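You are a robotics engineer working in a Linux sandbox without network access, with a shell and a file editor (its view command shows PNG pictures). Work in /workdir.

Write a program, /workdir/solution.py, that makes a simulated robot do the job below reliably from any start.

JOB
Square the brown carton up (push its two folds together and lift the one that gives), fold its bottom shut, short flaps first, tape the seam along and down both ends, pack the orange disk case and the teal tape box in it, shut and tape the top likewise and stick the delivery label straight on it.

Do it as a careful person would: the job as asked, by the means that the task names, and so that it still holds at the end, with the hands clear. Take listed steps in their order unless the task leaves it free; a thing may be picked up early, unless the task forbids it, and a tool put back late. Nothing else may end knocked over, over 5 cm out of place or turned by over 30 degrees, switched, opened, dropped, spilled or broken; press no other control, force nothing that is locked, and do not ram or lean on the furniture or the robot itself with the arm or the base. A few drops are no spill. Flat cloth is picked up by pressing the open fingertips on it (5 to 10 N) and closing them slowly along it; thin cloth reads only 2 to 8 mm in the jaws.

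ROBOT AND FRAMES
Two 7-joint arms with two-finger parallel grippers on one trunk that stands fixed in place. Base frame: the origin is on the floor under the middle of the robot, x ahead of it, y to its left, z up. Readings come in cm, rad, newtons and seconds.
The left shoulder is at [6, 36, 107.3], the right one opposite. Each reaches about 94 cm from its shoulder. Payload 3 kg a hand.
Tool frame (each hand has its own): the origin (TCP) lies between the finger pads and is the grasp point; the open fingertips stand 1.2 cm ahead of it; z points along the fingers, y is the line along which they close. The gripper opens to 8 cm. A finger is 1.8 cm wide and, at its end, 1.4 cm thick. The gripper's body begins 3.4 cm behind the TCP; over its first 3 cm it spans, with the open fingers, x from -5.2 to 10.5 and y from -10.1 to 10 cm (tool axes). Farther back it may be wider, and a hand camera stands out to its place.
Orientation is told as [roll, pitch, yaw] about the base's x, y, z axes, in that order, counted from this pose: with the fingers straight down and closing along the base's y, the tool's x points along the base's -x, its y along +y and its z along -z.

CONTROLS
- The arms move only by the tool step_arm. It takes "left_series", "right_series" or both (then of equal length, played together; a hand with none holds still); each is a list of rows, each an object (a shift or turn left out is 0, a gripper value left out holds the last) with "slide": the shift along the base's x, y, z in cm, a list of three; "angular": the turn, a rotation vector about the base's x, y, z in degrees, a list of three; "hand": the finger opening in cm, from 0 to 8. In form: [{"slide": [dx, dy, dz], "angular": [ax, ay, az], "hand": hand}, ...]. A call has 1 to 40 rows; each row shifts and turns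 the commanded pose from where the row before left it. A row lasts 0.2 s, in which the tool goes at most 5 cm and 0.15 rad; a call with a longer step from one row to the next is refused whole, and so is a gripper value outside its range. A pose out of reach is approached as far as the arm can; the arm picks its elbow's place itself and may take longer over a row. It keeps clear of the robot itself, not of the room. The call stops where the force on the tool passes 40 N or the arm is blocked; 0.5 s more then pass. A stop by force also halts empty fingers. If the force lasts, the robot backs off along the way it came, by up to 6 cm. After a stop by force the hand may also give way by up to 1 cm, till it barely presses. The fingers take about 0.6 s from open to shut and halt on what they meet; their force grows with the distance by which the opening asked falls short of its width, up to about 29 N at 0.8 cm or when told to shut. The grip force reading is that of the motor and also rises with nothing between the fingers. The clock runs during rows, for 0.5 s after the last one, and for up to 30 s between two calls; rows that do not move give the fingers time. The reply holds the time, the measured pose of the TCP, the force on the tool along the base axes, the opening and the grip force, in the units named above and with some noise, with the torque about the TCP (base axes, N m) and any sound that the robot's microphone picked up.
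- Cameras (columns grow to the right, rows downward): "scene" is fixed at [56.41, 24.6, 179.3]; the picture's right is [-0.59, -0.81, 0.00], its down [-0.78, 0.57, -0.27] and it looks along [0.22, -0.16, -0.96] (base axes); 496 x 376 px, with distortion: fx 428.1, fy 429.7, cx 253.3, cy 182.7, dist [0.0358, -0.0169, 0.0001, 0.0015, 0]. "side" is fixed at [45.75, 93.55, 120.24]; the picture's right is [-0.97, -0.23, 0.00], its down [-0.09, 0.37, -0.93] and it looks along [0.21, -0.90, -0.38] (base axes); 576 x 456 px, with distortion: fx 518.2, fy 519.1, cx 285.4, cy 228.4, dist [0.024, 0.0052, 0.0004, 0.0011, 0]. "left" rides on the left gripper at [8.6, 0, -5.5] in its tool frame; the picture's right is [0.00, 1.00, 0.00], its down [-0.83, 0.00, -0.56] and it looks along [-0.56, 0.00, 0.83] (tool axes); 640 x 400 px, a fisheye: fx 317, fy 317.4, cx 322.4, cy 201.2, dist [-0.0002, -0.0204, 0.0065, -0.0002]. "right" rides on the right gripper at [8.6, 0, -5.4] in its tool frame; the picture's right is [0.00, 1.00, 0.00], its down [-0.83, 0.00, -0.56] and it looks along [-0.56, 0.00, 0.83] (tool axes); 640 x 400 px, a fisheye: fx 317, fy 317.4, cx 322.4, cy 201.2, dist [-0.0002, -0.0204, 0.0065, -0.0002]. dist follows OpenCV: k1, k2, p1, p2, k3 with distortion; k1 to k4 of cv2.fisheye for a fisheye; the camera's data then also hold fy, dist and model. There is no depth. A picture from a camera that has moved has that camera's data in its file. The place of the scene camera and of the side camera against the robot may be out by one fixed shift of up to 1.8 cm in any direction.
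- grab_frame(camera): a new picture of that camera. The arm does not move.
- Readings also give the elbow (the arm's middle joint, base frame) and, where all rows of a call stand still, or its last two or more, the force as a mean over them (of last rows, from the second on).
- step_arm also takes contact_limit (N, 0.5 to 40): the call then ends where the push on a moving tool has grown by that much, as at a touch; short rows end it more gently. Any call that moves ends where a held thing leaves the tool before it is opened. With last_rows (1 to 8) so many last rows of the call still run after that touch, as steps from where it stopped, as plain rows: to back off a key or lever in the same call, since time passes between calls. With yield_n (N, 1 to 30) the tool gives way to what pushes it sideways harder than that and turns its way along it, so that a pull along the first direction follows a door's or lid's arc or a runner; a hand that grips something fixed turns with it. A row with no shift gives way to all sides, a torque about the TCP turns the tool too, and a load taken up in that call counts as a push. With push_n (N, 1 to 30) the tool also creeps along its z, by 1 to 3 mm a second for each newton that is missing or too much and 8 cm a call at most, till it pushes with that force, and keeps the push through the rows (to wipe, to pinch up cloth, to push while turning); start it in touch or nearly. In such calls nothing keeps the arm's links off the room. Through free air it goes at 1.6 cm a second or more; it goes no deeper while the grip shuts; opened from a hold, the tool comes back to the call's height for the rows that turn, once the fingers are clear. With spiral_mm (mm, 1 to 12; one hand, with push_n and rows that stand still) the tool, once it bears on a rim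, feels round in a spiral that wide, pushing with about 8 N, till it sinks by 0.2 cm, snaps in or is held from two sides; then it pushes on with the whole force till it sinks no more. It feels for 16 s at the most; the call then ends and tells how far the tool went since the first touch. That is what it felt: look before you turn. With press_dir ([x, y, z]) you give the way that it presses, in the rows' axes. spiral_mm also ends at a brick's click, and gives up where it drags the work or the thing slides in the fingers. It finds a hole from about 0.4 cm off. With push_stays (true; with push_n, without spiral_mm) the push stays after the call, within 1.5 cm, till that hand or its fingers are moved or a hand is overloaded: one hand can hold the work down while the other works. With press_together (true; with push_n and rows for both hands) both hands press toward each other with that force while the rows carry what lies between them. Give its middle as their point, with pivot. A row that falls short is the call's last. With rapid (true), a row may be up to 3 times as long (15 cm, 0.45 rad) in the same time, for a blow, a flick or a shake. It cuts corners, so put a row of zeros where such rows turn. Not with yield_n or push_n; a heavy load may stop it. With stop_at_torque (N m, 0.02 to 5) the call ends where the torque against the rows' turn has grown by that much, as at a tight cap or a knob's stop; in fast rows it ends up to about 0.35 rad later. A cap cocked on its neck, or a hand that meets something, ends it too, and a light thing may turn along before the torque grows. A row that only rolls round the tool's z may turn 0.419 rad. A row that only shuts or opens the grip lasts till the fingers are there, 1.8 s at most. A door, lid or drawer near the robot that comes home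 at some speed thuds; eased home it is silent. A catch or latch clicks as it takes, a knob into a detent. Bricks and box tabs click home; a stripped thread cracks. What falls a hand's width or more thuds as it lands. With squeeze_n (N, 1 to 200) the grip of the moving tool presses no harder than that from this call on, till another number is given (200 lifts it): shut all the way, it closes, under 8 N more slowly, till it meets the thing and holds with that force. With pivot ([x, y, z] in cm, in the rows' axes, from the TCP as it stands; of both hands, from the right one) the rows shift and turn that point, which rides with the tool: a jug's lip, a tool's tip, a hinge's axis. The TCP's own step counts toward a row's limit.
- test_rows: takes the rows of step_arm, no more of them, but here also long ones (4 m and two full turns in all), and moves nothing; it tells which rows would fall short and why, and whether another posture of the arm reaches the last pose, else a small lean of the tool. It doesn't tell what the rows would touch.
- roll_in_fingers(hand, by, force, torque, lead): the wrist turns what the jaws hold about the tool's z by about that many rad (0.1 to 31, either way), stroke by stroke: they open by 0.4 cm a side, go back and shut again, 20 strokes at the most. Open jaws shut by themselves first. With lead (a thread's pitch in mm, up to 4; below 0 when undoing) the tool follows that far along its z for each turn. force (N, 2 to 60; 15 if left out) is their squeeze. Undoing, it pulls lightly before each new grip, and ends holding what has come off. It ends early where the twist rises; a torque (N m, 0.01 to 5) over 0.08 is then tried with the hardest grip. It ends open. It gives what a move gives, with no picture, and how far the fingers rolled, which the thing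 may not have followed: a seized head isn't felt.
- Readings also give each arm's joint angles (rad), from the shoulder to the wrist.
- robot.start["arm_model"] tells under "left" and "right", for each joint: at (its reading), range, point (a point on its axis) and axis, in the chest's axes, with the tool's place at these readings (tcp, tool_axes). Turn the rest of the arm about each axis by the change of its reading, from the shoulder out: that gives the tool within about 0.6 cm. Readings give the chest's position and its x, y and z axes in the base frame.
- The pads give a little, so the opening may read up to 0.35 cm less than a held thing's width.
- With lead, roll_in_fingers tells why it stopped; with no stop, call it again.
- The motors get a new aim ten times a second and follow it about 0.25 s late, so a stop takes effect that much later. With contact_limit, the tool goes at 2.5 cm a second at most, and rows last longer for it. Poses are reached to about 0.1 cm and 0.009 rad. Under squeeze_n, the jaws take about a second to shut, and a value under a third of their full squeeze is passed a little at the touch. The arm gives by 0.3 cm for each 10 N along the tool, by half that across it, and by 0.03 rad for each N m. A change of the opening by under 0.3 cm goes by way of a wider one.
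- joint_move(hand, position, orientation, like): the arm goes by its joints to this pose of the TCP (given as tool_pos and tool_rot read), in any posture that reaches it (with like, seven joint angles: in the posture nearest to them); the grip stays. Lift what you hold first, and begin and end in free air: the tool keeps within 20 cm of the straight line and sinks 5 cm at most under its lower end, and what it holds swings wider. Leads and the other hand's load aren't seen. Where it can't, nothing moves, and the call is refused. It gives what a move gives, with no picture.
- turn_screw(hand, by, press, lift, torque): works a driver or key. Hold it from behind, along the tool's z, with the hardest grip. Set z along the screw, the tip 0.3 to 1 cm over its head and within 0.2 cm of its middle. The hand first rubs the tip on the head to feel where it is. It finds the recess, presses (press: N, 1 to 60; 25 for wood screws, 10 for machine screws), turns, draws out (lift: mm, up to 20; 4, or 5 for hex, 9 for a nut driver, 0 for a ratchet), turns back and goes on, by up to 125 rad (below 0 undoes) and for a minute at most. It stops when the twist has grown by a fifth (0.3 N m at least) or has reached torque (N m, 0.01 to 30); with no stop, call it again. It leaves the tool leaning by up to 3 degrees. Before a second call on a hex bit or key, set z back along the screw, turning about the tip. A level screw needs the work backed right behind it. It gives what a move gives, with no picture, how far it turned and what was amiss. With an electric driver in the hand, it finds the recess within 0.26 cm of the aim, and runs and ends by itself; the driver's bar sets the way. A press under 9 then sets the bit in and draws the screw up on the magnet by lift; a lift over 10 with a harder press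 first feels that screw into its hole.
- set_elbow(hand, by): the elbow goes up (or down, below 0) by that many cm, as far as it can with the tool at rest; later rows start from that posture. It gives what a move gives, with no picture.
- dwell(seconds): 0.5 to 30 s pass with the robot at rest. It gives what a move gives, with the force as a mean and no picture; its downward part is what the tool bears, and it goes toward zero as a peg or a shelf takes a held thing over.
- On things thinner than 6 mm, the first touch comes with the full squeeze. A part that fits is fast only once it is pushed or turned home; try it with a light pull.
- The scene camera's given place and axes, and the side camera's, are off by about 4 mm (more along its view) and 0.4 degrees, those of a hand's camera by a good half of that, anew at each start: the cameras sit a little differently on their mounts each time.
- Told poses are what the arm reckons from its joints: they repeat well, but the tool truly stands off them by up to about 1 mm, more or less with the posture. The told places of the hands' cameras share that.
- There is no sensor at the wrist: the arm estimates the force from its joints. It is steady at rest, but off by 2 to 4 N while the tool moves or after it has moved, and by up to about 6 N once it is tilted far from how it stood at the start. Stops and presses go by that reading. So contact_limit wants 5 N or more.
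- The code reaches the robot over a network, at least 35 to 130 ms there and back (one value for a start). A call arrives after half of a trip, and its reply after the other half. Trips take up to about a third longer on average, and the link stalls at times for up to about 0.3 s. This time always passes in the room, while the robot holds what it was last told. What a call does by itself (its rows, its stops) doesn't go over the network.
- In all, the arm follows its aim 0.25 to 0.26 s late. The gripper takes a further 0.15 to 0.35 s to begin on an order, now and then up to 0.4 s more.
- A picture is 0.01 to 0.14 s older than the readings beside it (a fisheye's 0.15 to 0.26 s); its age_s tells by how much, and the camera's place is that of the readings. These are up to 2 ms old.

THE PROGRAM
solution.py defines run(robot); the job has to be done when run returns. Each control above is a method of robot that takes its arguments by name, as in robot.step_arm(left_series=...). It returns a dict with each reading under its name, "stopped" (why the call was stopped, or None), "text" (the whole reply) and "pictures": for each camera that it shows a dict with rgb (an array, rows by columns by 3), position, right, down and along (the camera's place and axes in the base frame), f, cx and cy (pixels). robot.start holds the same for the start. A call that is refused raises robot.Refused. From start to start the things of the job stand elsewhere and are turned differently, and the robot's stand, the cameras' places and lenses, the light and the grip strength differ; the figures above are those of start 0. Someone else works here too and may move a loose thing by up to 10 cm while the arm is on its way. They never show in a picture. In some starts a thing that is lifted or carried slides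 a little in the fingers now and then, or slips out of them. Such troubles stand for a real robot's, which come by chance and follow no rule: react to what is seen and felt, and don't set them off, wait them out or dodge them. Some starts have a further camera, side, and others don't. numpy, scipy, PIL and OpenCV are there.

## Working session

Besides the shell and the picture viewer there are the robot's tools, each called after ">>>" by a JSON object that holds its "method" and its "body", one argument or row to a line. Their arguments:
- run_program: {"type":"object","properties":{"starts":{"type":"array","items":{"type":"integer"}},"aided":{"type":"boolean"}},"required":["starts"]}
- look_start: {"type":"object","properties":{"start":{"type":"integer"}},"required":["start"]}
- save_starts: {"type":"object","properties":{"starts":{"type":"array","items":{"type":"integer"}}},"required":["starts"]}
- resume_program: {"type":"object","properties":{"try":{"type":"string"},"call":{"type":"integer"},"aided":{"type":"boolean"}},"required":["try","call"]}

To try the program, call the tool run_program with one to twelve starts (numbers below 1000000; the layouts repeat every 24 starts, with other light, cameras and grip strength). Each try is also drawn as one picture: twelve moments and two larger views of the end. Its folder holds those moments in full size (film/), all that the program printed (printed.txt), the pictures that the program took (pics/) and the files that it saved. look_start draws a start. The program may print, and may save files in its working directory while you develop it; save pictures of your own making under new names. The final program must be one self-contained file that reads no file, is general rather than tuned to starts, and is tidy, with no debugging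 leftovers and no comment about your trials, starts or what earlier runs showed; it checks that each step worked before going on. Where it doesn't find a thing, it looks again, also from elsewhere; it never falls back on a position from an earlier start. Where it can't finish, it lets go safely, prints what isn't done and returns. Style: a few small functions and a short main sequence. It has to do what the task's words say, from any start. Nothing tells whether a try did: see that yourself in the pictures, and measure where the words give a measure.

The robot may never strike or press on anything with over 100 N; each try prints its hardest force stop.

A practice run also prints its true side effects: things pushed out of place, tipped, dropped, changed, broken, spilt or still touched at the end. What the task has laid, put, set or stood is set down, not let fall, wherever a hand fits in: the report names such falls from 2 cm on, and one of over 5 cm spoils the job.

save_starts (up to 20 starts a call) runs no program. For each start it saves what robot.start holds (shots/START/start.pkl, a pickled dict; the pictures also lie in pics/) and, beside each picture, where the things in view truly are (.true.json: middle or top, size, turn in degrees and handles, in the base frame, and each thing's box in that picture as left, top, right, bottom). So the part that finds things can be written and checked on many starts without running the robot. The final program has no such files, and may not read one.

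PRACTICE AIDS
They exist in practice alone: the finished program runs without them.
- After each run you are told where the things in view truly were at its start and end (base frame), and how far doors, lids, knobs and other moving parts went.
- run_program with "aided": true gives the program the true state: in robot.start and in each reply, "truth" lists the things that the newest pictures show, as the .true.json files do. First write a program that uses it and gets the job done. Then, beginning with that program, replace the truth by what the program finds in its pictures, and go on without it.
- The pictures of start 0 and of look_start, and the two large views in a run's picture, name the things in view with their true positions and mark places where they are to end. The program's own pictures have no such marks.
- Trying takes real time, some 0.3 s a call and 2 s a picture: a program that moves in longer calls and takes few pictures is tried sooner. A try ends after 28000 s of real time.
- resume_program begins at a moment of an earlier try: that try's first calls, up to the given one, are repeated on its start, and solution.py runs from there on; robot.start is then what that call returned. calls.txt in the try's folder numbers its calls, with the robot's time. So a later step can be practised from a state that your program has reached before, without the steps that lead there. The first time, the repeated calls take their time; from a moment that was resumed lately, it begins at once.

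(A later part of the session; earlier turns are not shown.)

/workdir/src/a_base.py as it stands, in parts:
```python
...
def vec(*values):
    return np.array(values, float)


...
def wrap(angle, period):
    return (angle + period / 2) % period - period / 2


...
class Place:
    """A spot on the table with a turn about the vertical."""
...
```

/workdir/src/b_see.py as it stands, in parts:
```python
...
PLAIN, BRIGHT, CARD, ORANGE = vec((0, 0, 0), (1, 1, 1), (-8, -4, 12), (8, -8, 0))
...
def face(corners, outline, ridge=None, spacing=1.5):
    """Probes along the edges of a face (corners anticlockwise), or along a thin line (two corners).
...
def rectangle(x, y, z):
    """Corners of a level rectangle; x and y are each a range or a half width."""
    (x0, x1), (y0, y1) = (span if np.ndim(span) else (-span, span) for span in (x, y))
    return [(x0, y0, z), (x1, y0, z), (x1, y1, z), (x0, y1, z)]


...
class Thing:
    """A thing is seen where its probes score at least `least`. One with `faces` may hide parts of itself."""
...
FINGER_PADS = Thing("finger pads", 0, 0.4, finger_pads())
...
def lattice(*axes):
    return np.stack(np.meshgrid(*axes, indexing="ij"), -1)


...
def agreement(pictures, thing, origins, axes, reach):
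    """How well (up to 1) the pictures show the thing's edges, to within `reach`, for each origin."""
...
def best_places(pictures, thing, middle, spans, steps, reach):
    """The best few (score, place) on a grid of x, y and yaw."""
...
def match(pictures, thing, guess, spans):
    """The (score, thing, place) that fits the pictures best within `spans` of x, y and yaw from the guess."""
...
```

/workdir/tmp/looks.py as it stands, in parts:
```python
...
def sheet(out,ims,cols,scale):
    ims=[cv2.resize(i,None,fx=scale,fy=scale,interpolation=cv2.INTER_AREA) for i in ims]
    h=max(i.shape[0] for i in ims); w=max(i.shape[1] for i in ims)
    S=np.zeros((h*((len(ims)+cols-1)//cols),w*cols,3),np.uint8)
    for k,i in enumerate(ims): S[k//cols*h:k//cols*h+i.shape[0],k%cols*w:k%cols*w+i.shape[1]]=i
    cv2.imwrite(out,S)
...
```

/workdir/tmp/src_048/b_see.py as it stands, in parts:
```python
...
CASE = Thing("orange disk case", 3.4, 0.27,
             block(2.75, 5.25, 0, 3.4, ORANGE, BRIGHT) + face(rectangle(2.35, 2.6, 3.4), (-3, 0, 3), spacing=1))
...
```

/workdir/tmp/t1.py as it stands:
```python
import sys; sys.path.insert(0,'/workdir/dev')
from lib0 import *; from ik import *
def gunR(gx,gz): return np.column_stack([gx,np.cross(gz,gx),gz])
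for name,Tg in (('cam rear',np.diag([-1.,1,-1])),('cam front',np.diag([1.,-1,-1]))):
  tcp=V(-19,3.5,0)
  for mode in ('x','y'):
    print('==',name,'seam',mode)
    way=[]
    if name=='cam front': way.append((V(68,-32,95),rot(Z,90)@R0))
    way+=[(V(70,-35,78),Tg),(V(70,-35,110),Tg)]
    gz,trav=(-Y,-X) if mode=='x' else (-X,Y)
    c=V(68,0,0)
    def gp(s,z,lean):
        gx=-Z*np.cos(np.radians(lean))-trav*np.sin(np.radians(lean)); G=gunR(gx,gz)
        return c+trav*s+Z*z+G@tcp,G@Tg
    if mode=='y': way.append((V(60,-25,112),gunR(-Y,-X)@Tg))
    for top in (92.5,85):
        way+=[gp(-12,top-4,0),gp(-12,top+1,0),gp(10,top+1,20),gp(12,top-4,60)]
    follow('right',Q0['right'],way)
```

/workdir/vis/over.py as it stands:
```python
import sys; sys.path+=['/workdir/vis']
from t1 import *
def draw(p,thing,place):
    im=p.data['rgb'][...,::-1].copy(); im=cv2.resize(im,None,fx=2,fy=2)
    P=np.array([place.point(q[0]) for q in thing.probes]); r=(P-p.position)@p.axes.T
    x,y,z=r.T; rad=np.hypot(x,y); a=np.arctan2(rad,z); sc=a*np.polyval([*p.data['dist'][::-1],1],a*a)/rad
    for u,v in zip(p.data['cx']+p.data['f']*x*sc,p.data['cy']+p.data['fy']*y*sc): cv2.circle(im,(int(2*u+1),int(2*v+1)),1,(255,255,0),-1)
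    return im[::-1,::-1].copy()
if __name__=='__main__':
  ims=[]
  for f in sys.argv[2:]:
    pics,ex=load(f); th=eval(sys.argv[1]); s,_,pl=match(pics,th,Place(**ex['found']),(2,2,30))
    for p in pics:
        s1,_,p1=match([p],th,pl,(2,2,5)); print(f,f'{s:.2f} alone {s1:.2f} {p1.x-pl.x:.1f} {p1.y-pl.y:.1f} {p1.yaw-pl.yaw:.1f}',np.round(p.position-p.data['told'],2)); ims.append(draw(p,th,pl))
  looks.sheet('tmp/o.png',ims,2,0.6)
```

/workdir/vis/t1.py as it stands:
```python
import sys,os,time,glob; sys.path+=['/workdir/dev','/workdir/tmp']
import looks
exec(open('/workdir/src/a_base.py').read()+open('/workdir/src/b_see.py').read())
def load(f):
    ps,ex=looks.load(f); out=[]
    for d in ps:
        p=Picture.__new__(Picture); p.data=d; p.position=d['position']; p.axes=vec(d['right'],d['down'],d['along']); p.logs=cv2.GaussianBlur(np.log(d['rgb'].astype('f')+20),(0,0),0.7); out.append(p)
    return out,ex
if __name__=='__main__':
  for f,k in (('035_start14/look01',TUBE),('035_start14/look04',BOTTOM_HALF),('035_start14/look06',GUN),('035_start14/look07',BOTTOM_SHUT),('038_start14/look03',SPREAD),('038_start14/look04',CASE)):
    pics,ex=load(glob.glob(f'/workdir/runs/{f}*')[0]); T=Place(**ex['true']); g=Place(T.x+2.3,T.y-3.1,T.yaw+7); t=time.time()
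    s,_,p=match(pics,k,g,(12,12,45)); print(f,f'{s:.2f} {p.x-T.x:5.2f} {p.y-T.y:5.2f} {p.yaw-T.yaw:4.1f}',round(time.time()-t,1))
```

View /workdir/tmp/o.png

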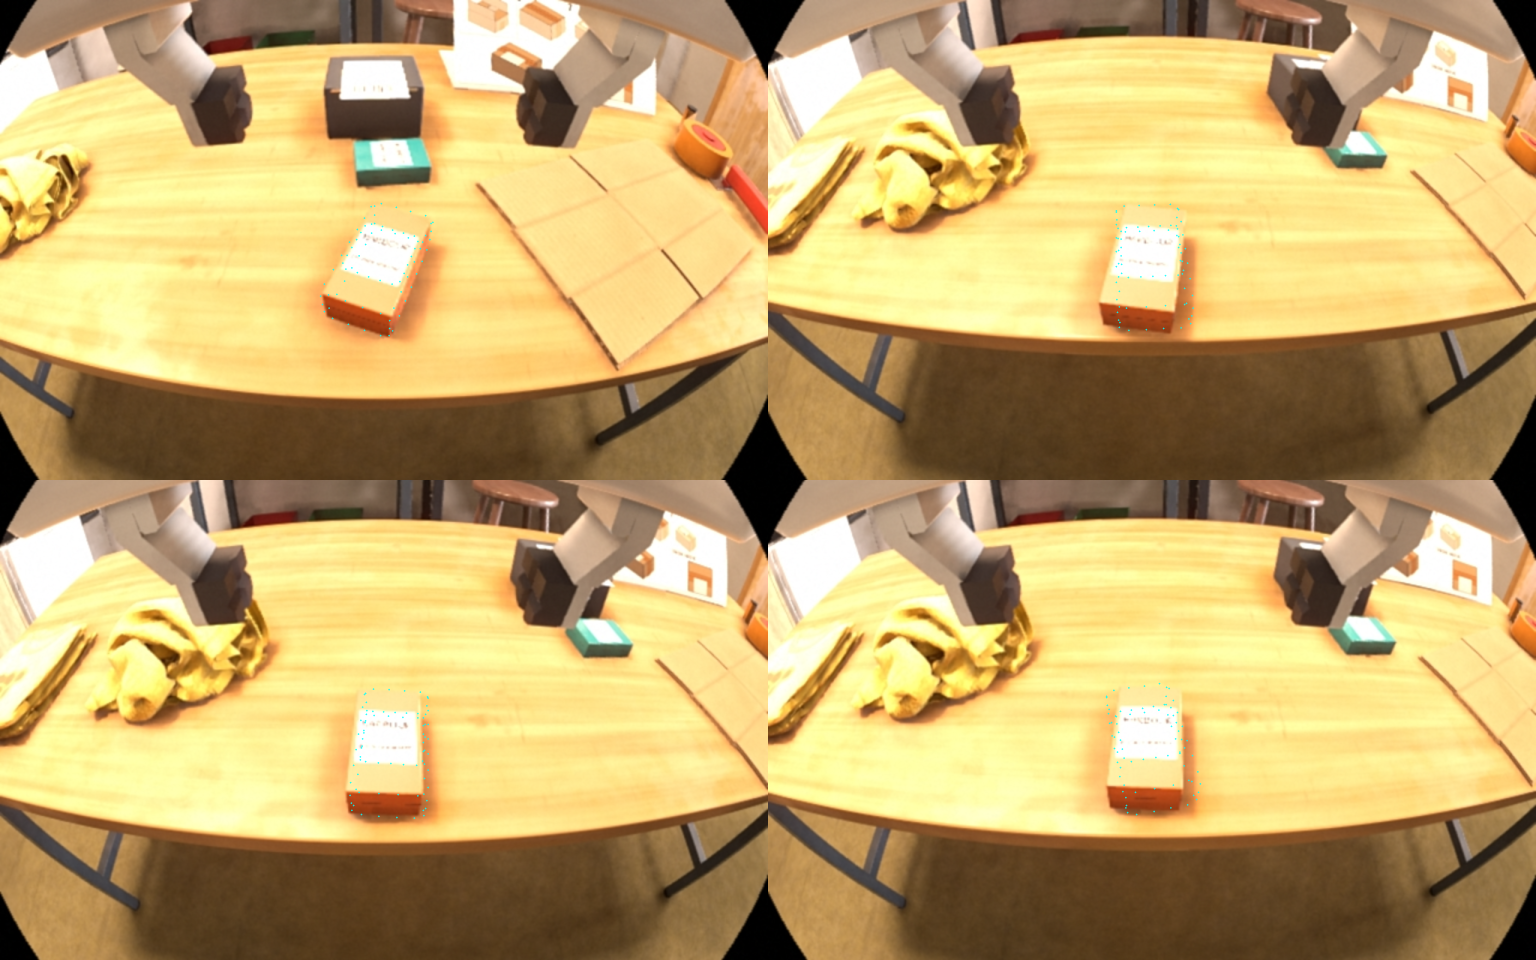

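```bash
cd /workdir; cat > tmp/t.py <<'EOF'
import sys; sys.path+=['/workdir/vis']
from over import *
ims=[]
for n in (8,13,15,37,41):
    pics,ex=load(glob.glob(f'runs/051_start51/look{n:02d}_*')[0]); g=Place(**ex['found'])
    print(n,ex['score'],g)
    for reach in (1,.5,.25):
        r=best_places(pics,CASE,g,(2,2,24),(.1,.1,1.5),reach); print('  ',reach,[(round(s,2),round(p.x,1),round(p.y,1),round(p.yaw)) for s,p in r[:3]])
    im=draw(pics[0],CASE,r[0][1]); ims.append(im[300:720,450:830])
looks.sheet('tmp/o.png',ims,5,1)
EOF
python3 tmp/t.py
```

```text
== cam rear seam x
0 q [ 0.04  0.71 -0.03  1.84  0.03  0.6  -0.  ] margin 0.73 err 0.00 elbow [ 33. -35. 126.] wrist [ 61. -35.  99.]
1 q [ 0.02  0.27 -0.01  1.64  0.    1.23  0.01] margin 1.09 err 0.00 elbow [ 22. -36. 136.] wrist [ 61. -35. 131.]
2 q [0.16 1.09 0.13 0.81 1.54 1.32 1.24] margin 0.02 err 0.00 elbow [ 37. -30. 115.] wrist [ 75. -21. 110.]
3 q [0.18 1.04 0.09 0.78 1.55 1.33 1.31] margin 0.23 err 0.00 elbow [ 37. -30. 116.] wrist [ 75. -21. 115.]
4 q [0.29 0.09 0.05 2.21 1.8  1.31 0.46] margin 0.61 err 0.00 elbow [ 16. -32. 138.] wrist [ 48. -21. 119.]
5 q [ 0.41  0.03  0.04  2.61  1.97  1.36 -0.59] margin 0.43 err 0.00 elbow [ 14. -32. 139.] wrist [ 37. -21. 109.]
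6 q [ 0.23  1.21 -0.03  0.76  1.68  1.38  1.17] margin 0.21 err 0.00 elbow [ 38. -29. 111.] wrist [ 75. -21. 103.]
7 q [ 0.23  1.12 -0.03  0.8   1.67  1.38  1.21] margin 0.25 err 0.00 elbow [ 37. -29. 114.] wrist [ 75. -21. 108.]
8 q [0.31 0.23 0.03 2.22 1.83 1.35 0.31] margin 0.62 err 0.00 elbow [ 20. -31. 136.] wrist [ 49. -21. 112.]
9 q [ 0.41  0.26  0.03  2.56  1.98  1.43 -0.75] margin 0.48 err 0.00 elbow [ 21. -29. 136.] wrist [ 39. -21. 102.]
== cam rear seam y
0 q [ 0.04  0.71 -0.03  1.84  0.03  0.6  -0.  ] margin 0.73 err 0.00 elbow [ 33. -35. 126.] wrist [ 61. -35.  99.]
1 q [ 0.02  0.27 -0.01  1.64  0.    1.23  0.01] margin 1.09 err 0.00 elbow [ 22. -36. 136.] wrist [ 61. -35. 131.]
2 q [-0.1  -0.27  0.35  2.58  2.86  0.76 -1.73] margin 0.00 err 11.29 elbow [  5. -33. 140.] wrist [ 38. -27. 120.]
3 q [ 0.31  0.1   0.09  2.35  2.86  0.95 -0.32] margin 0.00 err 17.06 elbow [ 17. -32. 138.] wrist [ 45. -19. 114.]
4 q [ 0.38  0.02  0.01  2.3   2.86  0.83 -0.39] margin 0.00 err 16.01 elbow [ 14. -33. 139.] wrist [ 45. -20. 118.]
5 q [-0.14  0.8   1.18  1.96  2.86  1.38 -1.43] margin 0.00 err 25.70 elbow [ 32. -32. 127.] wrist [ 42.   3. 112.]
6 q [ 0.3   1.73  1.65  1.12  2.86  1.42 -2.62] margin 0.00 err 3.63 elbow [ 33. -19. 103.] wrist [ 47.  18. 102.]
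7 q [-1.03  1.62  1.42  2.33  2.86  1.3  -1.5 ] margin 0.00 err 3.39 elbow [ 29. -59. 105.] wrist [ 47. -24. 101.]
8 q [-1.05  1.71  1.53  2.35  2.86  1.3  -1.64] margin 0.00 err 4.84 elbow [ 29. -59. 103.] wrist [ 47. -24. 104.]
9 q [-0.19  1.73  1.63  1.75  2.86  1.55 -2.01] margin 0.00 err 4.63 elbow [ 38. -34. 103.] wrist [ 47.   4. 105.]
10 q [ 0.34  1.73  1.53  1.04  2.86  1.4  -2.49] margin 0.00 err 6.33 elbow [ 33. -18. 102.] wrist [47. 18. 97.]
== cam front seam x
0 q [ 0.06  0.35  0.    1.92 -0.    0.87 -1.51] margin 0.75 err 0.00 elbow [ 25. -35. 134.] wrist [ 59. -33. 116.]
1 q [-0.08  0.71  0.1   1.84 -0.12  0.6  -3.05] margin 0.60 err 0.00 elbow [ 33. -37. 126.] wrist [ 61. -36.  99.]
2 q [-0.01  0.27  0.03  1.64 -0.01  1.23 -3.12] margin 0.53 err 0.00 elbow [ 22. -36. 136.] wrist [ 61. -35. 131.]
3 q [ 0.16  1.09  0.13  0.81  1.54  1.32 -1.9 ] margin 0.02 err 0.00 elbow [ 37. -30. 115.] wrist [ 75. -21. 110.]
4 q [ 0.18  1.04  0.09  0.78  1.55  1.33 -1.83] margin 0.23 err 0.00 elbow [ 37. -30. 116.] wrist [ 75. -21. 115.]
5 q [ 0.29  0.09  0.05  2.21  1.8   1.31 -2.68] margin 0.61 err 0.00 elbow [ 16. -32. 138.] wrist [ 48. -21. 119.]
6 q [ 0.46  0.03 -0.01  2.61  1.97  1.36 -3.65] margin 0.00 err 0.83 elbow [ 14. -32. 139.] wrist [ 37. -21. 109.]
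7 q [ 0.23  1.21 -0.04  0.76  1.69  1.38 -1.98] margin 0.13 err 0.00 elbow [ 38. -29. 111.] wrist [ 75. -21. 103.]
8 q [ 0.23  1.12 -0.03  0.8   1.67  1.38 -1.93] margin 0.25 err 0.00 elbow [ 37. -29. 114.] wrist [ 75. -21. 108.]
9 q [ 0.31  0.23  0.03  2.22  1.83  1.35 -2.83] margin 0.62 err 0.00 elbow [ 20. -31. 136.] wrist [ 49. -21. 112.]
10 q [ 0.64  0.26 -0.2   2.56  2.01  1.48 -3.65] margin 0.00 err 2.29 elbow [ 20. -28. 136.] wrist [ 39. -21. 102.]
== cam front seam y
0 q [ 0.06  0.35  0.    1.92 -0.    0.87 -1.51] margin 0.75 err 0.00 elbow [ 25. -35. 134.] wrist [ 59. -33. 116.]
1 q [-0.08  0.71  0.1   1.84 -0.12  0.6  -3.05] margin 0.60 err 0.00 elbow [ 33. -37. 126.] wrist [ 61. -36.  99.]
2 q [-0.01  0.27  0.03  1.64 -0.01  1.23 -3.12] margin 0.53 err 0.00 elbow [ 22. -36. 136.] wrist [ 61. -35. 131.]
3 q [-1.2  -1.55  1.47  2.48  2.86  0.54 -3.05] margin 0.00 err 3.98 elbow [  2.  -4. 109.] wrist [ 39. -16. 111.]
4 q [-1.38 -1.73  1.55  2.07  2.86  0.32 -1.17] margin 0.00 err 0.97 elbow [  8.  -4. 103.] wrist [ 47.  -7. 105.]
5 q [-1.39 -1.67  1.48  2.07  2.82  0.33 -1.18] margin 0.04 err 0.00 elbow [  8.  -4. 105.] wrist [ 47.  -7. 109.]
6 q [-1.81 -1.37  1.9   0.74  2.67 -0.58 -1.81] margin 0.00 err 2.19 elbow [ 21.  -7. 111.] wrist [ 47.  22. 112.]
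7 q [-2.03 -1.39  2.86  0.6   1.61 -0.58 -2.15] margin 0.00 err 10.91 elbow [ 22.  -8. 105.] wrist [43. 25. 98.]
8 q [-1.36 -1.73  1.63  2.04  2.86  0.29 -1.15] margin 0.00 err 6.38 elbow [  8.  -4. 102.] wrist [ 47.  -6. 101.]
9 q [-1.38 -1.73  1.58  2.06  2.86  0.31 -1.17] margin 0.00 err 1.82 elbow [  8.  -4. 102.] wrist [ 47.  -7. 104.]
10 q [-1.78 -1.51  1.88  0.78  2.64 -0.58 -1.63] margin 0.00 err 1.65 elbow [ 20.  -7. 107.] wrist [ 47.  22. 103.]
11 q [-1.99 -1.41  2.8   0.78  1.44 -0.58 -1.81] margin 0.00 err 11.99 elbow [ 22.  -8. 105.] wrist [43. 22. 90.]Traceback (most recent call last):
  File "/workdir/tmp/t.py", line 5, in <module>
    pics,ex=load(glob.glob(f'runs/051_start51/look{n:02d}_*')[0]); g=Place(**ex['found'])
            ^^^^
NameError: name 'load' is not defined. Did you mean: 'float'?
```

View /workdir/tmp/o.png

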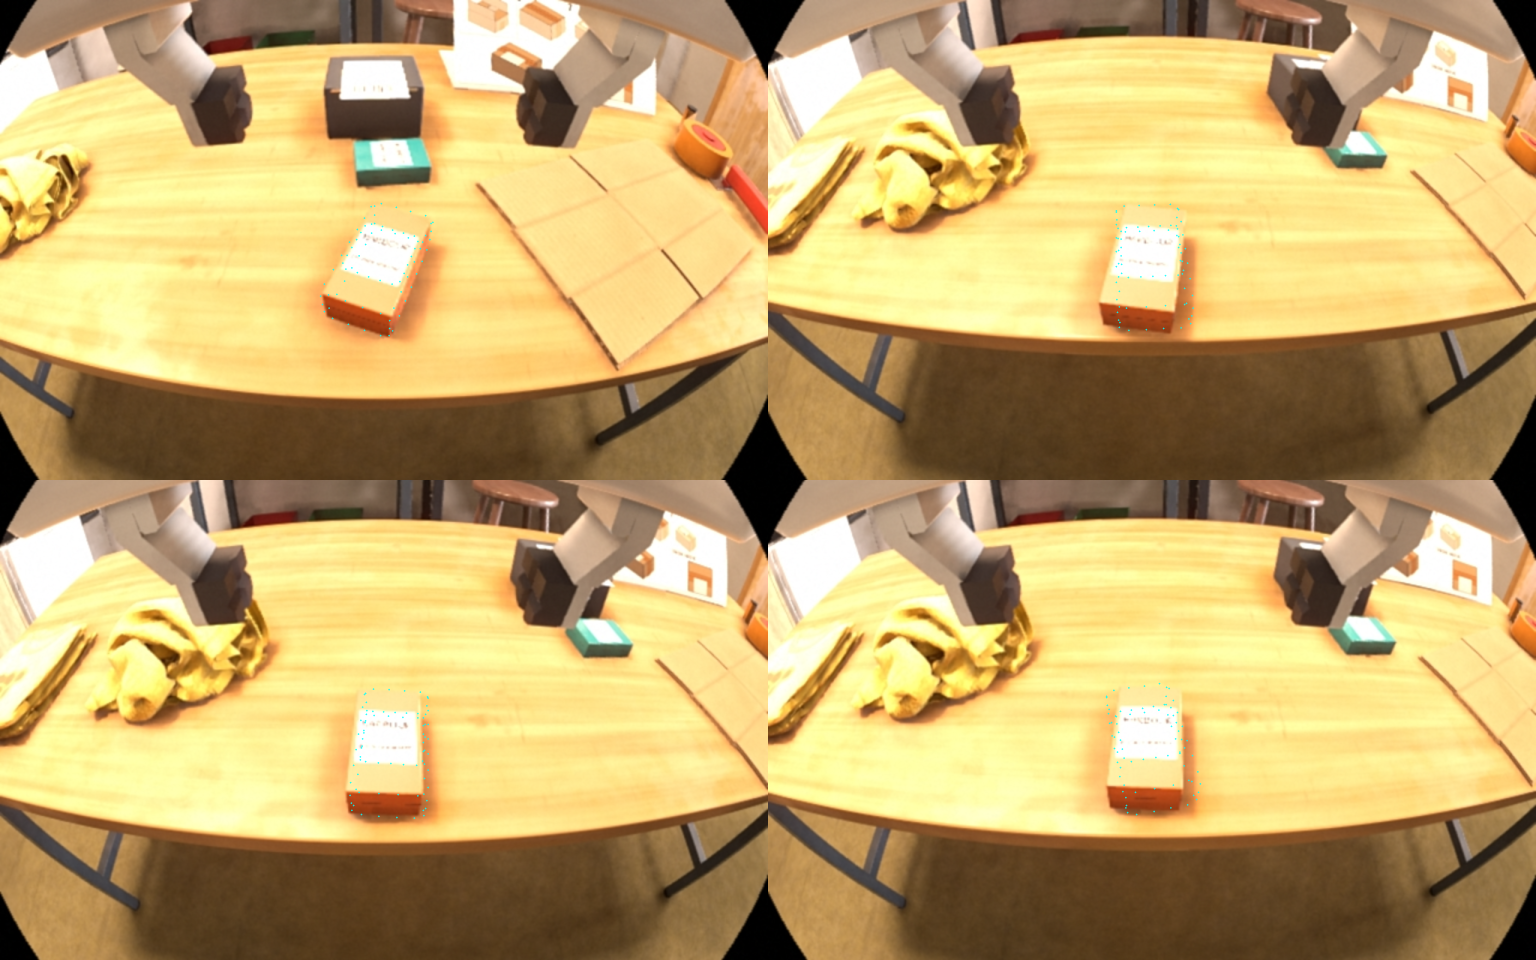

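```bash
cd /workdir; mv tmp/t.py vis/t9.py; python3 vis/t9.py
```

```text
8 0.26948421972769276 Place(x=np.float64(58.14999999999999), y=np.float64(32.69), yaw=np.float64(93.74628590507702))
   1 [(np.float64(0.41), np.float64(58.4), np.float64(32.9), 113), (np.float64(0.41), np.float64(58.1), np.float64(33.1), 107), (np.float64(0.38), np.float64(57.5), np.float64(33.6), 94)]
   0.5 [(np.float64(0.34), np.float64(58.1), np.float64(32.6), 94), (np.float64(0.34), np.float64(58.1), np.float64(33.5), 85), (np.float64(0.33), np.float64(58.1), np.float64(32.9), 94)]
   0.25 [(np.float64(0.3), np.float64(58.1), np.float64(33.2), 83), (np.float64(0.3), np.float64(58.1), np.float64(33.4), 85), (np.float64(0.27), np.float64(57.9), np.float64(32.9), 77)]
13 0.25665172201688174 Place(x=np.float64(59.26000000000011), y=np.float64(33.970000000000006), yaw=np.float64(74.40936497906925))
   1 [(np.float64(0.39), np.float64(59.3), np.float64(33.8), 71), (np.float64(0.38), np.float64(59.4), np.float64(35.0), 88), (np.float64(0.38), np.float64(58.9), np.float64(34.3), 98)]
   0.5 [(np.float64(0.34), np.float64(59.3), np.float64(34.2), 71), (np.float64(0.34), np.float64(59.5), np.float64(34.5), 88), (np.float64(0.34), np.float64(59.0), np.float64(33.2), 86)]
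   0.25 [(np.float64(0.32), np.float64(59.4), np.float64(34.3), 88), (np.float64(0.3), np.float64(59.3), np.float64(33.4), 85), (np.float64(0.27), np.float64(59.4), np.float64(33.9), 95)]
15 0.2953020025182653 Place(x=np.float64(59.29), y=np.float64(33.43000000000001), yaw=np.float64(86.15344417410425))
   1 [(np.float64(0.4), np.float64(58.9), np.float64(34.2), 98), (np.float64(0.4), np.float64(59.6), np.float64(33.9), 110), (np.float64(0.39), np.float64(59.2), np.float64(33.8), 71)]
   0.5 [(np.float64(0.35), np.float64(59.1), np.float64(33.2), 86), (np.float64(0.34), np.float64(59.5), np.float64(34.4), 89), (np.float64(0.34), np.float64(59.4), np.float64(33.7), 106)]
   0.25 [(np.float64(0.32), np.float64(59.4), np.float64(34.2), 89), (np.float64(0.3), np.float64(59.3), np.float64(33.4), 86), (np.float64(0.27), np.float64(59.4), np.float64(33.7), 97)]
37 0.2546875437752145 Place(x=np.float64(59.35), y=np.float64(33.830000000000005), yaw=np.float64(78.66184033287779))
   1 [(np.float64(0.39), np.float64(59.2), np.float64(33.7), 73), (np.float64(0.38), np.float64(58.8), np.float64(34.1), 98), (np.float64(0.38), np.float64(59.6), np.float64(34.7), 86)]
   0.5 [(np.float64(0.34), np.float64(59.4), np.float64(33.8), 73), (np.float64(0.33), np.float64(59.2), np.float64(33.1), 86), (np.float64(0.33), np.float64(59.2), np.float64(33.6), 80)]
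   0.25 [(np.float64(0.3), np.float64(59.4), np.float64(34.0), 89), (np.float64(0.29), np.float64(59.4), np.float64(33.3), 85), (np.float64(0.25), np.float64(59.4), np.float64(33.9), 74)]
41 0.24897650421642867 Place(x=np.float64(59.4), y=np.float64(33.88), yaw=np.float64(73.5999458455626))
   1 [(np.float64(0.38), np.float64(58.9), np.float64(34.1), 98), (np.float64(0.38), np.float64(59.2), np.float64(33.7), 72), (np.float64(0.37), np.float64(59.5), np.float64(34.8), 87)]
   0.5 [(np.float64(0.34), np.float64(59.4), np.float64(34.1), 71), (np.float64(0.33), np.float64(59.6), np.float64(34.4), 89), (np.float64(0.33), np.float64(59.2), np.float64(33.1), 86)]
   0.25 [(np.float64(0.31), np.float64(59.5), np.float64(34.1), 89), (np.float64(0.3), np.float64(59.4), np.float64(33.3), 84), (np.float64(0.25), np.float64(59.4), np.float64(33.9), 75)]
```

View /workdir/tmp/o.png

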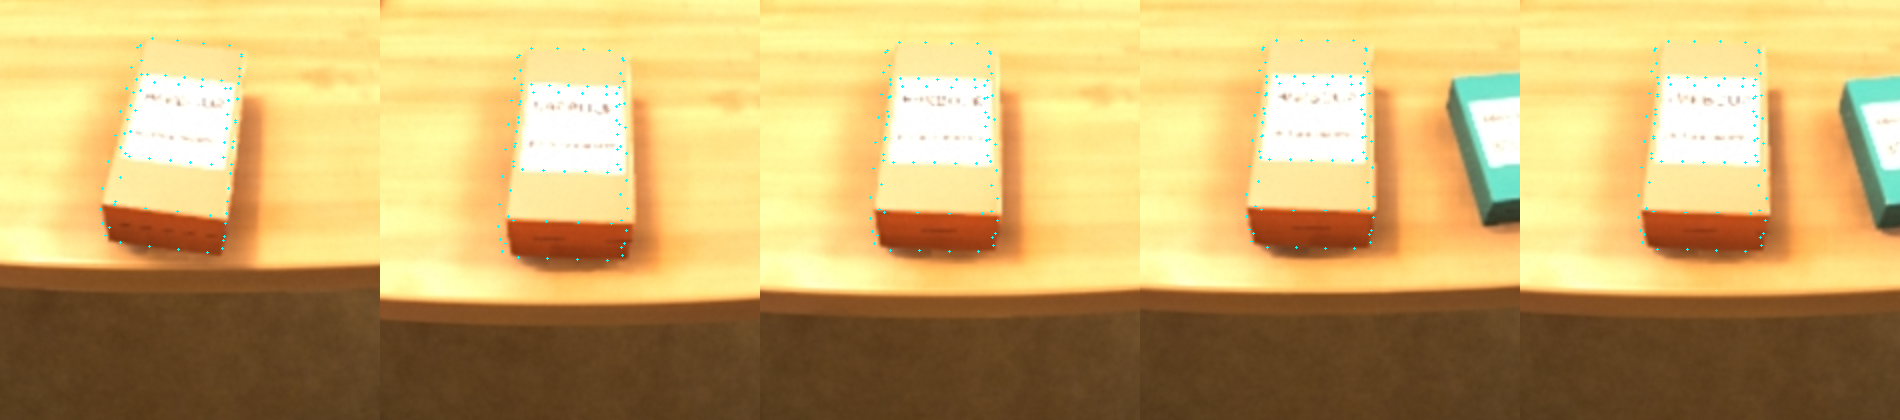

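```bash
cd /workdir; for k in CASE TAPE_BOX LABEL FLAT; do echo == $k; for d in runs/048_* runs/051_*; do echo -n "${d#runs/*_start}: "; grep -E "^[0-9]+ #[0-9]+ $k " $d/looks.txt | sed -E 's/.* s([0-9]\.[0-9]+).*/\1/' | sed 's/0\.//' | tr '\n' ' '; echo; done | paste - - | column -t -s$'\t'; done
```

```text
== CASE
== TAPE_BOX
== LABEL
== FLATbash: column: command not found
bash: column: command not found
bash: column: command not found
bash: column: command not found
```

```bash
cd /workdir; cat > tmp/sc.sh <<'EOF'
k=$1; shift; for d in "$@"; do echo -n "[${d#runs/*_start}] "; grep -E "^[0-9]+ #[0-9]+ $k " $d/looks.txt | sed -E 's/.* s([0-9]\.[0-9]+).*/\1/' | sed 's/0\.//' | tr '\n' ' '; done; echo
EOF
for k in CASE TAPE_BOX LABEL FLAT IN STUCK_LABEL; do echo == $k; sh tmp/sc.sh $k runs/048_* runs/051_*; done
```

```text
== CASE
[24] 43 43 44 43 44 63 [35] 43 44 32 27 41 30 30 39 [37] 52 56 44 43 40 59 [38] 52 53 42 43 43 60 [39] 51 51 46 48 47 65 [40] 43 49 45 47 46 68 [41] 59 59 43 46 46 67 [42] 52 53 41 42 44 38 [44] 56 53 46 49 49 63 [45] 56 55 44 45 45 54 [46] 44 51 55 62 51 66 [47] 54 57 50 51 51 63 [48] 36 34 38 34 38 52 [49] 51 51 41 42 41 60 [50] 56 55 58 62 62 71 [51] 41 43 12 32 27 24 24 32 31 26 35 30 25 40 31 25 40 25 24 24 36 32 64 [52] 48 45 41 38 46 37 [53] 47 47 26 32 33 25 32 33 32 61 [54] 51 52 32 [55] 61 61 60 62 64 65 69 [56] 54 54 47 46 44 61 [57] 58 58 44 42 45 57 [58] 57 57 56 58 58 68 59 55 68 [59] 59 53 54 52 49 62 
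== TAPE_BOX
[24] 70 69 75 76 75 75 75 75 79 [35] 67 67 72 72 73 73 72 76 73 70 71 68 73 77 [37] 68 69 75 75 76 76 75 79 [38] 71 71 75 75 76 76 76 76 80 [39] 75 75 75 75 75 75 75 76 79 [40] 73 74 75 76 75 75 74 79 [41] 73 76 76 76 76 76 76 79 [42] 72 71 74 74 74 74 74 74 79 [44] 71 71 76 76 76 76 76 78 [45] 70 71 75 75 76 76 75 75 79 [46] 75 75 76 76 76 76 76 76 79 [47] 75 75 75 74 75 75 75 75 79 [48] 69 69 74 75 75 75 74 74 79 [49] 70 70 74 74 74 74 74 80 [50] 67 67 76 76 76 76 76 79 [51] 71 70 68 66 72 71 72 70 71 78 [52] 72 72 75 76 76 74 75 76 79 [53] 70 69 74 74 73 73 73 78 [54] 67 67 72 [55] 73 72 77 77 77 77 77 80 [56] 73 73 76 77 76 76 76 80 [57] 76 76 76 76 76 76 76 78 [58] 70 70 73 73 72 73 76 75 75 75 77 [59] 73 72 76 77 76 76 77 80 
== LABEL
[24] 64 48 [35] 52 43 [37] 65 50 [38] 64 46 [39] 64 62 [40] 63 47 [41] 65 43 [42] 60 60 61 [44] 64 65 67 [45] 64 61 [46] 65 64 [47] 64 45 [48] 62 48 [49] 63 45 [50] 63 59 [51] 57 42 [52] 60 62 63 [53] 61 48 [54] [55] 65 65 [56] 65 47 [57] 65 57 [58] 64 63 [59] 61 64 
== FLAT
[24] 32 40 41 [35] 32 36 30 [37] 36 32 36 [38] 37 39 40 [39] 28 25 31 [40] 33 37 39 [41] 38 42 40 [42] 28 33 33 [44] 39 39 39 [45] 36 39 26 [46] 30 24 37 [47] 35 39 37 [48] 24 36 38 [49] 30 32 33 [50] 28 23 32 [51] 34 40 33 [52] 31 35 27 [53] 41 43 41 [54] 31 34 35 [55] 29 23 31 [56] 35 43 37 [57] 38 41 40 [58] 24 33 35 [59] 33 41 33 
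== IN
[24] 60 35 [35] 46 22 39 [37] 53 42 [38] 53 38 [39] 61 36 [40] 64 39 [41] 57 42 [42] 54 34 [44] 64 36 [45] 60 36 [46] 67 42 [47] 56 36 [48] 56 78 [49] 57 77 [50] 69 78 [51] 46 77 [52] 60 78 [53] 44 76 [54] [55] 67 79 [56] 63 78 [57] 59 78 [58] 10 64 78 [59] 62 78 
== STUCK_LABEL
[24] 47 [35] 38 [37] 37 [38] 46 [39] 48 [40] 42 [41] 44 [42] 35 [44] 48 [45] 44 [46] 50 [47] 43 [48] 42 [49] 43 [50] 55 [51] 31 [52] 43 [53] 41 [54] [55] 51 [56] 51 [57] 43 [58] 50 [59] 48 
```

```bash
cd /workdir; cat >> vis/t1.py <<'EOF'
def recal(pics):
    for p in pics:
        tcp,axes,_=p.data['tool']; seen=tcp; p.position=vec(*p.data['told'])
        for step, reach in ((0.15, 0.2), (0.04, 0.1), (0.015, 0.06)):
            origins = seen + step * lattice(*[range(-6, 7)] * 3).reshape(-1, 3)
            scores = agreement([p], FINGER_PADS, origins, axes, reach); seen = origins[np.argmax(scores)]
        if scores.max()>FINGER_PADS.least: p.position+=tcp-seen
    return pics
EOF
cat > vis/case.py <<'EOF'
import sys; sys.path+=['/workdir/vis']
from t1 import *
from multiprocessing import Pool
def mk(topc,wall=ORANGE,st=(-3,0,3),sp=1.5,wr=PLAIN):
    low, high = rectangle(2.75,5.25,0), rectangle(2.75,5.25,3.4)
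    walls = (face([low[k - 1], low[k], high[k], high[k - 1]], wall, wr, sp) for k in range(4))
    return Thing('c',3.4,.3,sum(walls, face(high, topc, BRIGHT, sp))+face(rectangle(2.35, 2.6, 3.4), st, spacing=1))
V={'old':CASE,'A':mk(PLAIN),'B':mk(PLAIN,(4,-4,0)),'C':mk(PLAIN,(2,-4,0),sp=1),'D':mk((1,-1,0),(2,-4,0),sp=1)}
def one(f):
    pics,ex=load(f); recal(pics); g=Place(**(ex['true'] or ex['found'])); s=f"{f[5:-9]:20s} n{len(pics)} {'T' if ex['true'] else ' '}"
    for k,M in V.items():
        sc,_,p=match(pics,M,Place(g.x+.5,g.y-.7,g.yaw+8),(12,12,45) if len(pics)==1 else (25,64,90)); s+=f' | {k} {sc:.2f} {p.x-g.x:4.1f} {p.y-g.y:4.1f} {wrap(p.yaw-g.yaw,180):3.0f}'
    return s
if __name__=='__main__':
    for l in Pool(2).imap(one,sys.argv[1:]): print(l)
EOF
time python3 vis/case.py runs/048_start{35,44}/look*_CASE.pkl runs/051_start{51,53}/look*_CASE.pkl
```

```text
048_start35/look03   n1 T | old 0.43  0.1 -0.0  -0 | A 0.68 -0.0 -0.1   1 | B 0.63 -0.0 -0.1   1 | C 0.66 -0.0 -0.1   1 | D 0.44 -0.0 -0.1   1
048_start35/look05   n1 T | old 0.44  0.1 -0.0   1 | A 0.68 -0.0 -0.1   1 | B 0.63 -0.0 -0.1   1 | C 0.66 -0.1 -0.1   1 | D 0.44 -0.0 -0.1   1
048_start35/look06   n1 T | old 0.30 -0.1 -0.6  -2 | A 0.64 -0.0 -0.1  -0 | B 0.60 -0.0 -0.1  -0 | C 0.63 -0.1 -0.1  -0 | D 0.33 -0.0 -0.0   1
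048_start35/look24   n1 T | old 0.30  0.0 -0.7  -1 | A 0.64 -0.0 -0.1  -0 | B 0.60 -0.0 -0.1  -0 | C 0.62 -0.1 -0.1  -0 | D 0.33 -0.1 -0.1   1
048_start35/look25   n2 T | old 0.42 -0.0 -0.3  -1 | A 0.53 -0.0 -0.3  -1 | B 0.48 -0.0 -0.3  -1 | C 0.49 -0.1 -0.3  -1 | D 0.38 -0.1 -0.3  -1
048_start35/look26   n1 T | old 0.30 -0.1 -0.6  -1 | A 0.64 -0.0 -0.1  -1 | B 0.60 -0.0 -0.1  -1 | C 0.63 -0.1 -0.1  -0 | D 0.33 -0.1 -0.0   0
048_start35/look28   n1 T | old 0.30  0.0 -0.6   5 | A 0.64 -0.0 -0.1  -0 | B 0.59 -0.0 -0.1  -0 | C 0.62 -0.1 -0.1  -0 | D 0.33 -0.1 -0.1   1
048_start35/look30   n1 T | old 0.55 -0.2 -0.1  -1 | A 0.61 -0.2 -0.1  -1 | B 0.57 -0.2 -0.1  -1 | C 0.44 -2.5 -0.1  -3 | D 0.41 -0.2 -0.1  -1
048_start44/look03   n1 T | old 0.56 -0.1 -0.0  -1 | A 0.67 -0.1 -0.0   5 | B 0.63 -0.1 -0.0   5 | C 0.63 -0.1 -0.0   5 | D 0.43 -0.2 -0.1  -0
048_start44/look05   n1 T | old 0.53 -0.1 -0.0  -1 | A 0.69 -0.1 -0.0   4 | B 0.65 -0.1 -0.0   4 | C 0.65 -0.1 -0.0   4 | D 0.40 -0.1 -0.2  -1
048_start44/look06   n1 T | old 0.45 -0.1 -0.0   1 | A 0.71 -0.1 -0.1  -0 | B 0.67 -0.1 -0.1  -0 | C 0.69 -0.1 -0.1  -1 | D 0.40 -0.1 -0.1  -0
048_start44/look21   n1 T | old 0.48 -0.1 -0.1  -0 | A 0.72 -0.1 -0.1  -0 | B 0.68 -0.1 -0.1  -0 | C 0.69 -0.1 -0.1  -0 | D 0.41 -0.1 -0.1  -0
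048_start44/look23   n1 T | old 0.46 -0.0 -0.2   1 | A 0.72 -0.0 -0.1   1 | B 0.67 -0.0 -0.1   1 | C 0.69 -0.1 -0.1   1 | D 0.41 -0.1 -0.1  -0
048_start44/look25   n1 T | old 0.62 -0.2  0.0  -1 | A 0.75 -0.1  0.0  -1 | B 0.75 -0.1  0.0  -1 | C 0.75 -0.1  0.0  -1 | D 0.40 -0.1  0.0  -2
051_start51/look03   n1   | old 0.40 -0.0 -0.0  -0 | A 0.54 -0.0 -0.0   1 | B 0.50 -0.0 -0.0   0 | C 0.45 -0.0 -0.0   1 | D 0.34 -0.0 -0.0   0
051_start51/look05   n1   | old 0.43 -0.0 -0.0  -0 | A 0.57 -0.1 -0.0   0 | B 0.52 -0.1 -0.0   1 | C 0.48 -0.1 -0.1   2 | D 0.37 -0.0 -0.0   1
051_start51/look06   n1   | old 0.16 -1.5 -8.0  17 | A 0.21  0.1 -7.3  22 | B 0.18 -1.4 -7.9  19 | C 0.20 -0.0 -7.4  22 | D 0.12 11.4 -2.9  18
051_start51/look07   n2   | old 0.33 -0.0 -0.0   1 | A 0.40 -0.1 -0.1  -6 | B 0.36 -0.1 -0.1  -6 | C 0.36 -0.1 -0.3  -6 | D 0.28 -0.1 -0.2   3
051_start51/look08   n1   | old 0.29 -2.8  0.7  77 | A 0.62 -0.1  0.3 -11 | B 0.58 -0.1  0.3 -11 | C 0.61 -0.1  0.3 -11 | D 0.32 -0.1  0.4 -11
051_start51/look09   n2   | old 0.24  0.0 -0.0  -0 | A 0.27 -0.1 -0.0  -0 | B 0.22 -0.0  0.0   1 | C 0.22 -1.5 -0.0   1 | D 0.18  0.0  0.1  -1
051_start51/look10   n1   | old 0.24  0.0 -0.1  -0 | A 0.29  6.4 -1.4 -49 | B 0.26  6.4 -1.4 -49 | C 0.26  6.4 -1.4 -48 | D 0.19 -0.1 -0.1   2
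051_start51/look11   n2   | old 0.32 -0.0  0.1  -0 | A 0.51  0.1  0.4  -0 | B 0.46  0.1  0.4  -0 | C 0.46  0.1  0.4  -1 | D 0.30  0.1  0.3  -1
051_start51/look12   n1   | old 0.30 -0.2 -0.4  -8 | A 0.63 -0.1 -0.2  -1 | B 0.59 -0.1 -0.2  -1 | C 0.62 -0.1 -0.2  -1 | D 0.32 -0.1 -0.2  -1
051_start51/look13   n1   | old 0.26 -0.0 -0.0   1 | A 0.63  0.1 -0.0  13 | B 0.59  0.1 -0.0  13 | C 0.61  0.1 -0.0  13 | D 0.32  0.1  0.1  14
051_start51/look14   n2   | old 0.35  0.0 -0.0   1 | A 0.47 -0.0 -0.0  -0 | B 0.42 -0.0 -0.0  -0 | C 0.41 -0.1 -0.1  -0 | D 0.32 -0.1 -0.1  -0
051_start51/look15   n1   | old 0.30 -0.0 -0.1  -0 | A 0.62  0.1  0.6   2 | B 0.58  0.1  0.6   2 | C 0.60  0.1  0.6   2 | D 0.32  0.1  0.6   2
051_start51/look37   n1   | old 0.29  0.0 -0.5   6 | A 0.63  0.1  0.0   9 | B 0.59  0.1  0.0   9 | C 0.61  0.1  0.0   9 | D 0.32  0.1  0.1  10
051_start51/look38   n2   | old 0.40 -0.0 -0.0  -0 | A 0.54 -0.0 -0.0  -0 | B 0.48 -0.0 -0.0  -0 | C 0.50 -0.0 -0.0  -0 | D 0.39 -0.0 -0.0  -0
051_start51/look39   n1   | old 0.31  0.0 -0.0  -0 | A 0.62  0.0 -0.2  -2 | B 0.58  0.0 -0.2  -1 | C 0.60 -0.0 -0.2  -2 | D 0.32 -0.0 -0.1  -1
051_start51/look41   n1   | old 0.31  0.1  0.2  15 | A 0.62  0.1 -0.0  14 | B 0.58  0.1 -0.0  14 | C 0.61  0.0 -0.0  14 | D 0.32  0.0  0.0  15
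051_start51/look42   n2   | old 0.40 -0.0 -0.0  -0 | A 0.54 -0.1 -0.0  -0 | B 0.49 -0.1 -0.0  -0 | C 0.51 -0.1 -0.0  -0 | D 0.39 -0.1 -0.0  -0
051_start51/look43   n1   | old 0.29 -0.0 -0.7  13 | A 0.62  0.1 -0.1  15 | B 0.57  0.1 -0.1  15 | C 0.60  0.1 -0.1  15 | D 0.31  0.1  0.0  17
051_start51/look44   n2   | old 0.24 -0.0 -0.0  -0 | A 0.26 -0.1 -0.0  -1 | B 0.22 -0.1  0.0  -1 | C 0.22 -1.6 -0.1  -3 | D 0.18  0.0  0.1  -1
051_start51/look45   n1   | old 0.24  0.0  0.0  -0 | A 0.28 -0.0  0.0   0 | B 0.24  1.1  0.0  -0 | C 0.24 -0.1  0.0   3 | D 0.19 -0.1  0.0   3
051_start51/look46   n2   | old 0.36  0.0 -0.0  -0 | A 0.55  0.0  0.3   1 | B 0.50  0.0  0.3   1 | C 0.53 -0.0  0.3  -0 | D 0.36 -0.0  0.2  -0
051_start51/look47   n1   | old 0.32 -0.0 -0.0   0 | A 0.63  0.0 -0.2  -2 | B 0.59  0.0 -0.2  -2 | C 0.61 -0.0 -0.2  -1 | D 0.32 -0.0 -0.1  -0
051_start51/look49   n1   | old 0.64  0.2  0.2  -0 | A 0.61  0.2  0.2   3 | B 0.58  0.2  0.2   3 | C 0.60  0.2  0.2  -0 | D 0.38  0.2  0.2  -4
051_start53/look03   n1   | old 0.47  0.0 -0.0  -0 | A 0.59  0.1 -0.1  -7 | B 0.55  0.1 -0.1  -7 | C 0.56  0.1 -0.1  -7 | D 0.42 -0.0  0.0  -0
051_start53/look05   n1   | old 0.47  0.0  0.0  -0 | A 0.58  0.0 -0.1  -8 | B 0.54  0.0 -0.1  -8 | C 0.55  0.1 -0.1  -8 | D 0.43 -0.0  0.0  -0
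051_start53/look06   n1   | old 0.32  0.0  0.2 -12 | A 0.66  0.0  0.2 -13 | B 0.62  0.0  0.2 -13 | C 0.65  0.0  0.2 -13 | D 0.35  0.0  0.1 -13
051_start53/look07   n2   | old 0.32  0.0  0.0  -0 | A 0.41 -0.0 -0.0  -0 | B 0.36 -0.0 -0.0  -0 | C 0.38 -0.0 -0.0   1 | D 0.30  0.0 -0.0   1
051_start53/look08   n1   | old 0.33  0.0 -0.4  -4 | A 0.68 -0.0 -0.1  -4 | B 0.63 -0.0 -0.1  -4 | C 0.66 -0.0 -0.1  -4 | D 0.36 -0.0 -0.2  -4
051_start53/look23   n1   | old 0.32  0.0 -0.0 -12 | A 0.66 -0.0  0.1 -11 | B 0.62 -0.0  0.1 -11 | C 0.65 -0.0  0.1 -11 | D 0.35 -0.0  0.1 -11
051_start53/look24   n2   | old 0.32  0.0 -0.0  -0 | A 0.40 -0.1 -0.1  -0 | B 0.35 -0.0 -0.1  -0 | C 0.37 -0.1 -0.1  -0 | D 0.29 -0.0 -0.0  -1
051_start53/look25   n1   | old 0.34  0.0  0.0   3 | A 0.67 -0.0  0.3   3 | B 0.63 -0.0  0.3   3 | C 0.66 -0.0  0.3   3 | D 0.36 -0.0  0.3   3
051_start53/look27   n1   | old 0.32  0.0 -0.4  -2 | A 0.66 -0.0 -0.1  -2 | B 0.62 -0.0 -0.1  -2 | C 0.65 -0.0 -0.1  -2 | D 0.35 -0.0 -0.1  -2
051_start53/look29   n1   | old 0.60 -0.1 -0.2   1 | A 0.68 -0.1 -0.2   1 | B 0.64 -0.1 -0.2   1 | C 0.62 -0.2 -0.2   1 | D 0.44 -0.2 -0.2   1
real	2m2.227s
user	3m4.069s
sys	0m12.444s
```

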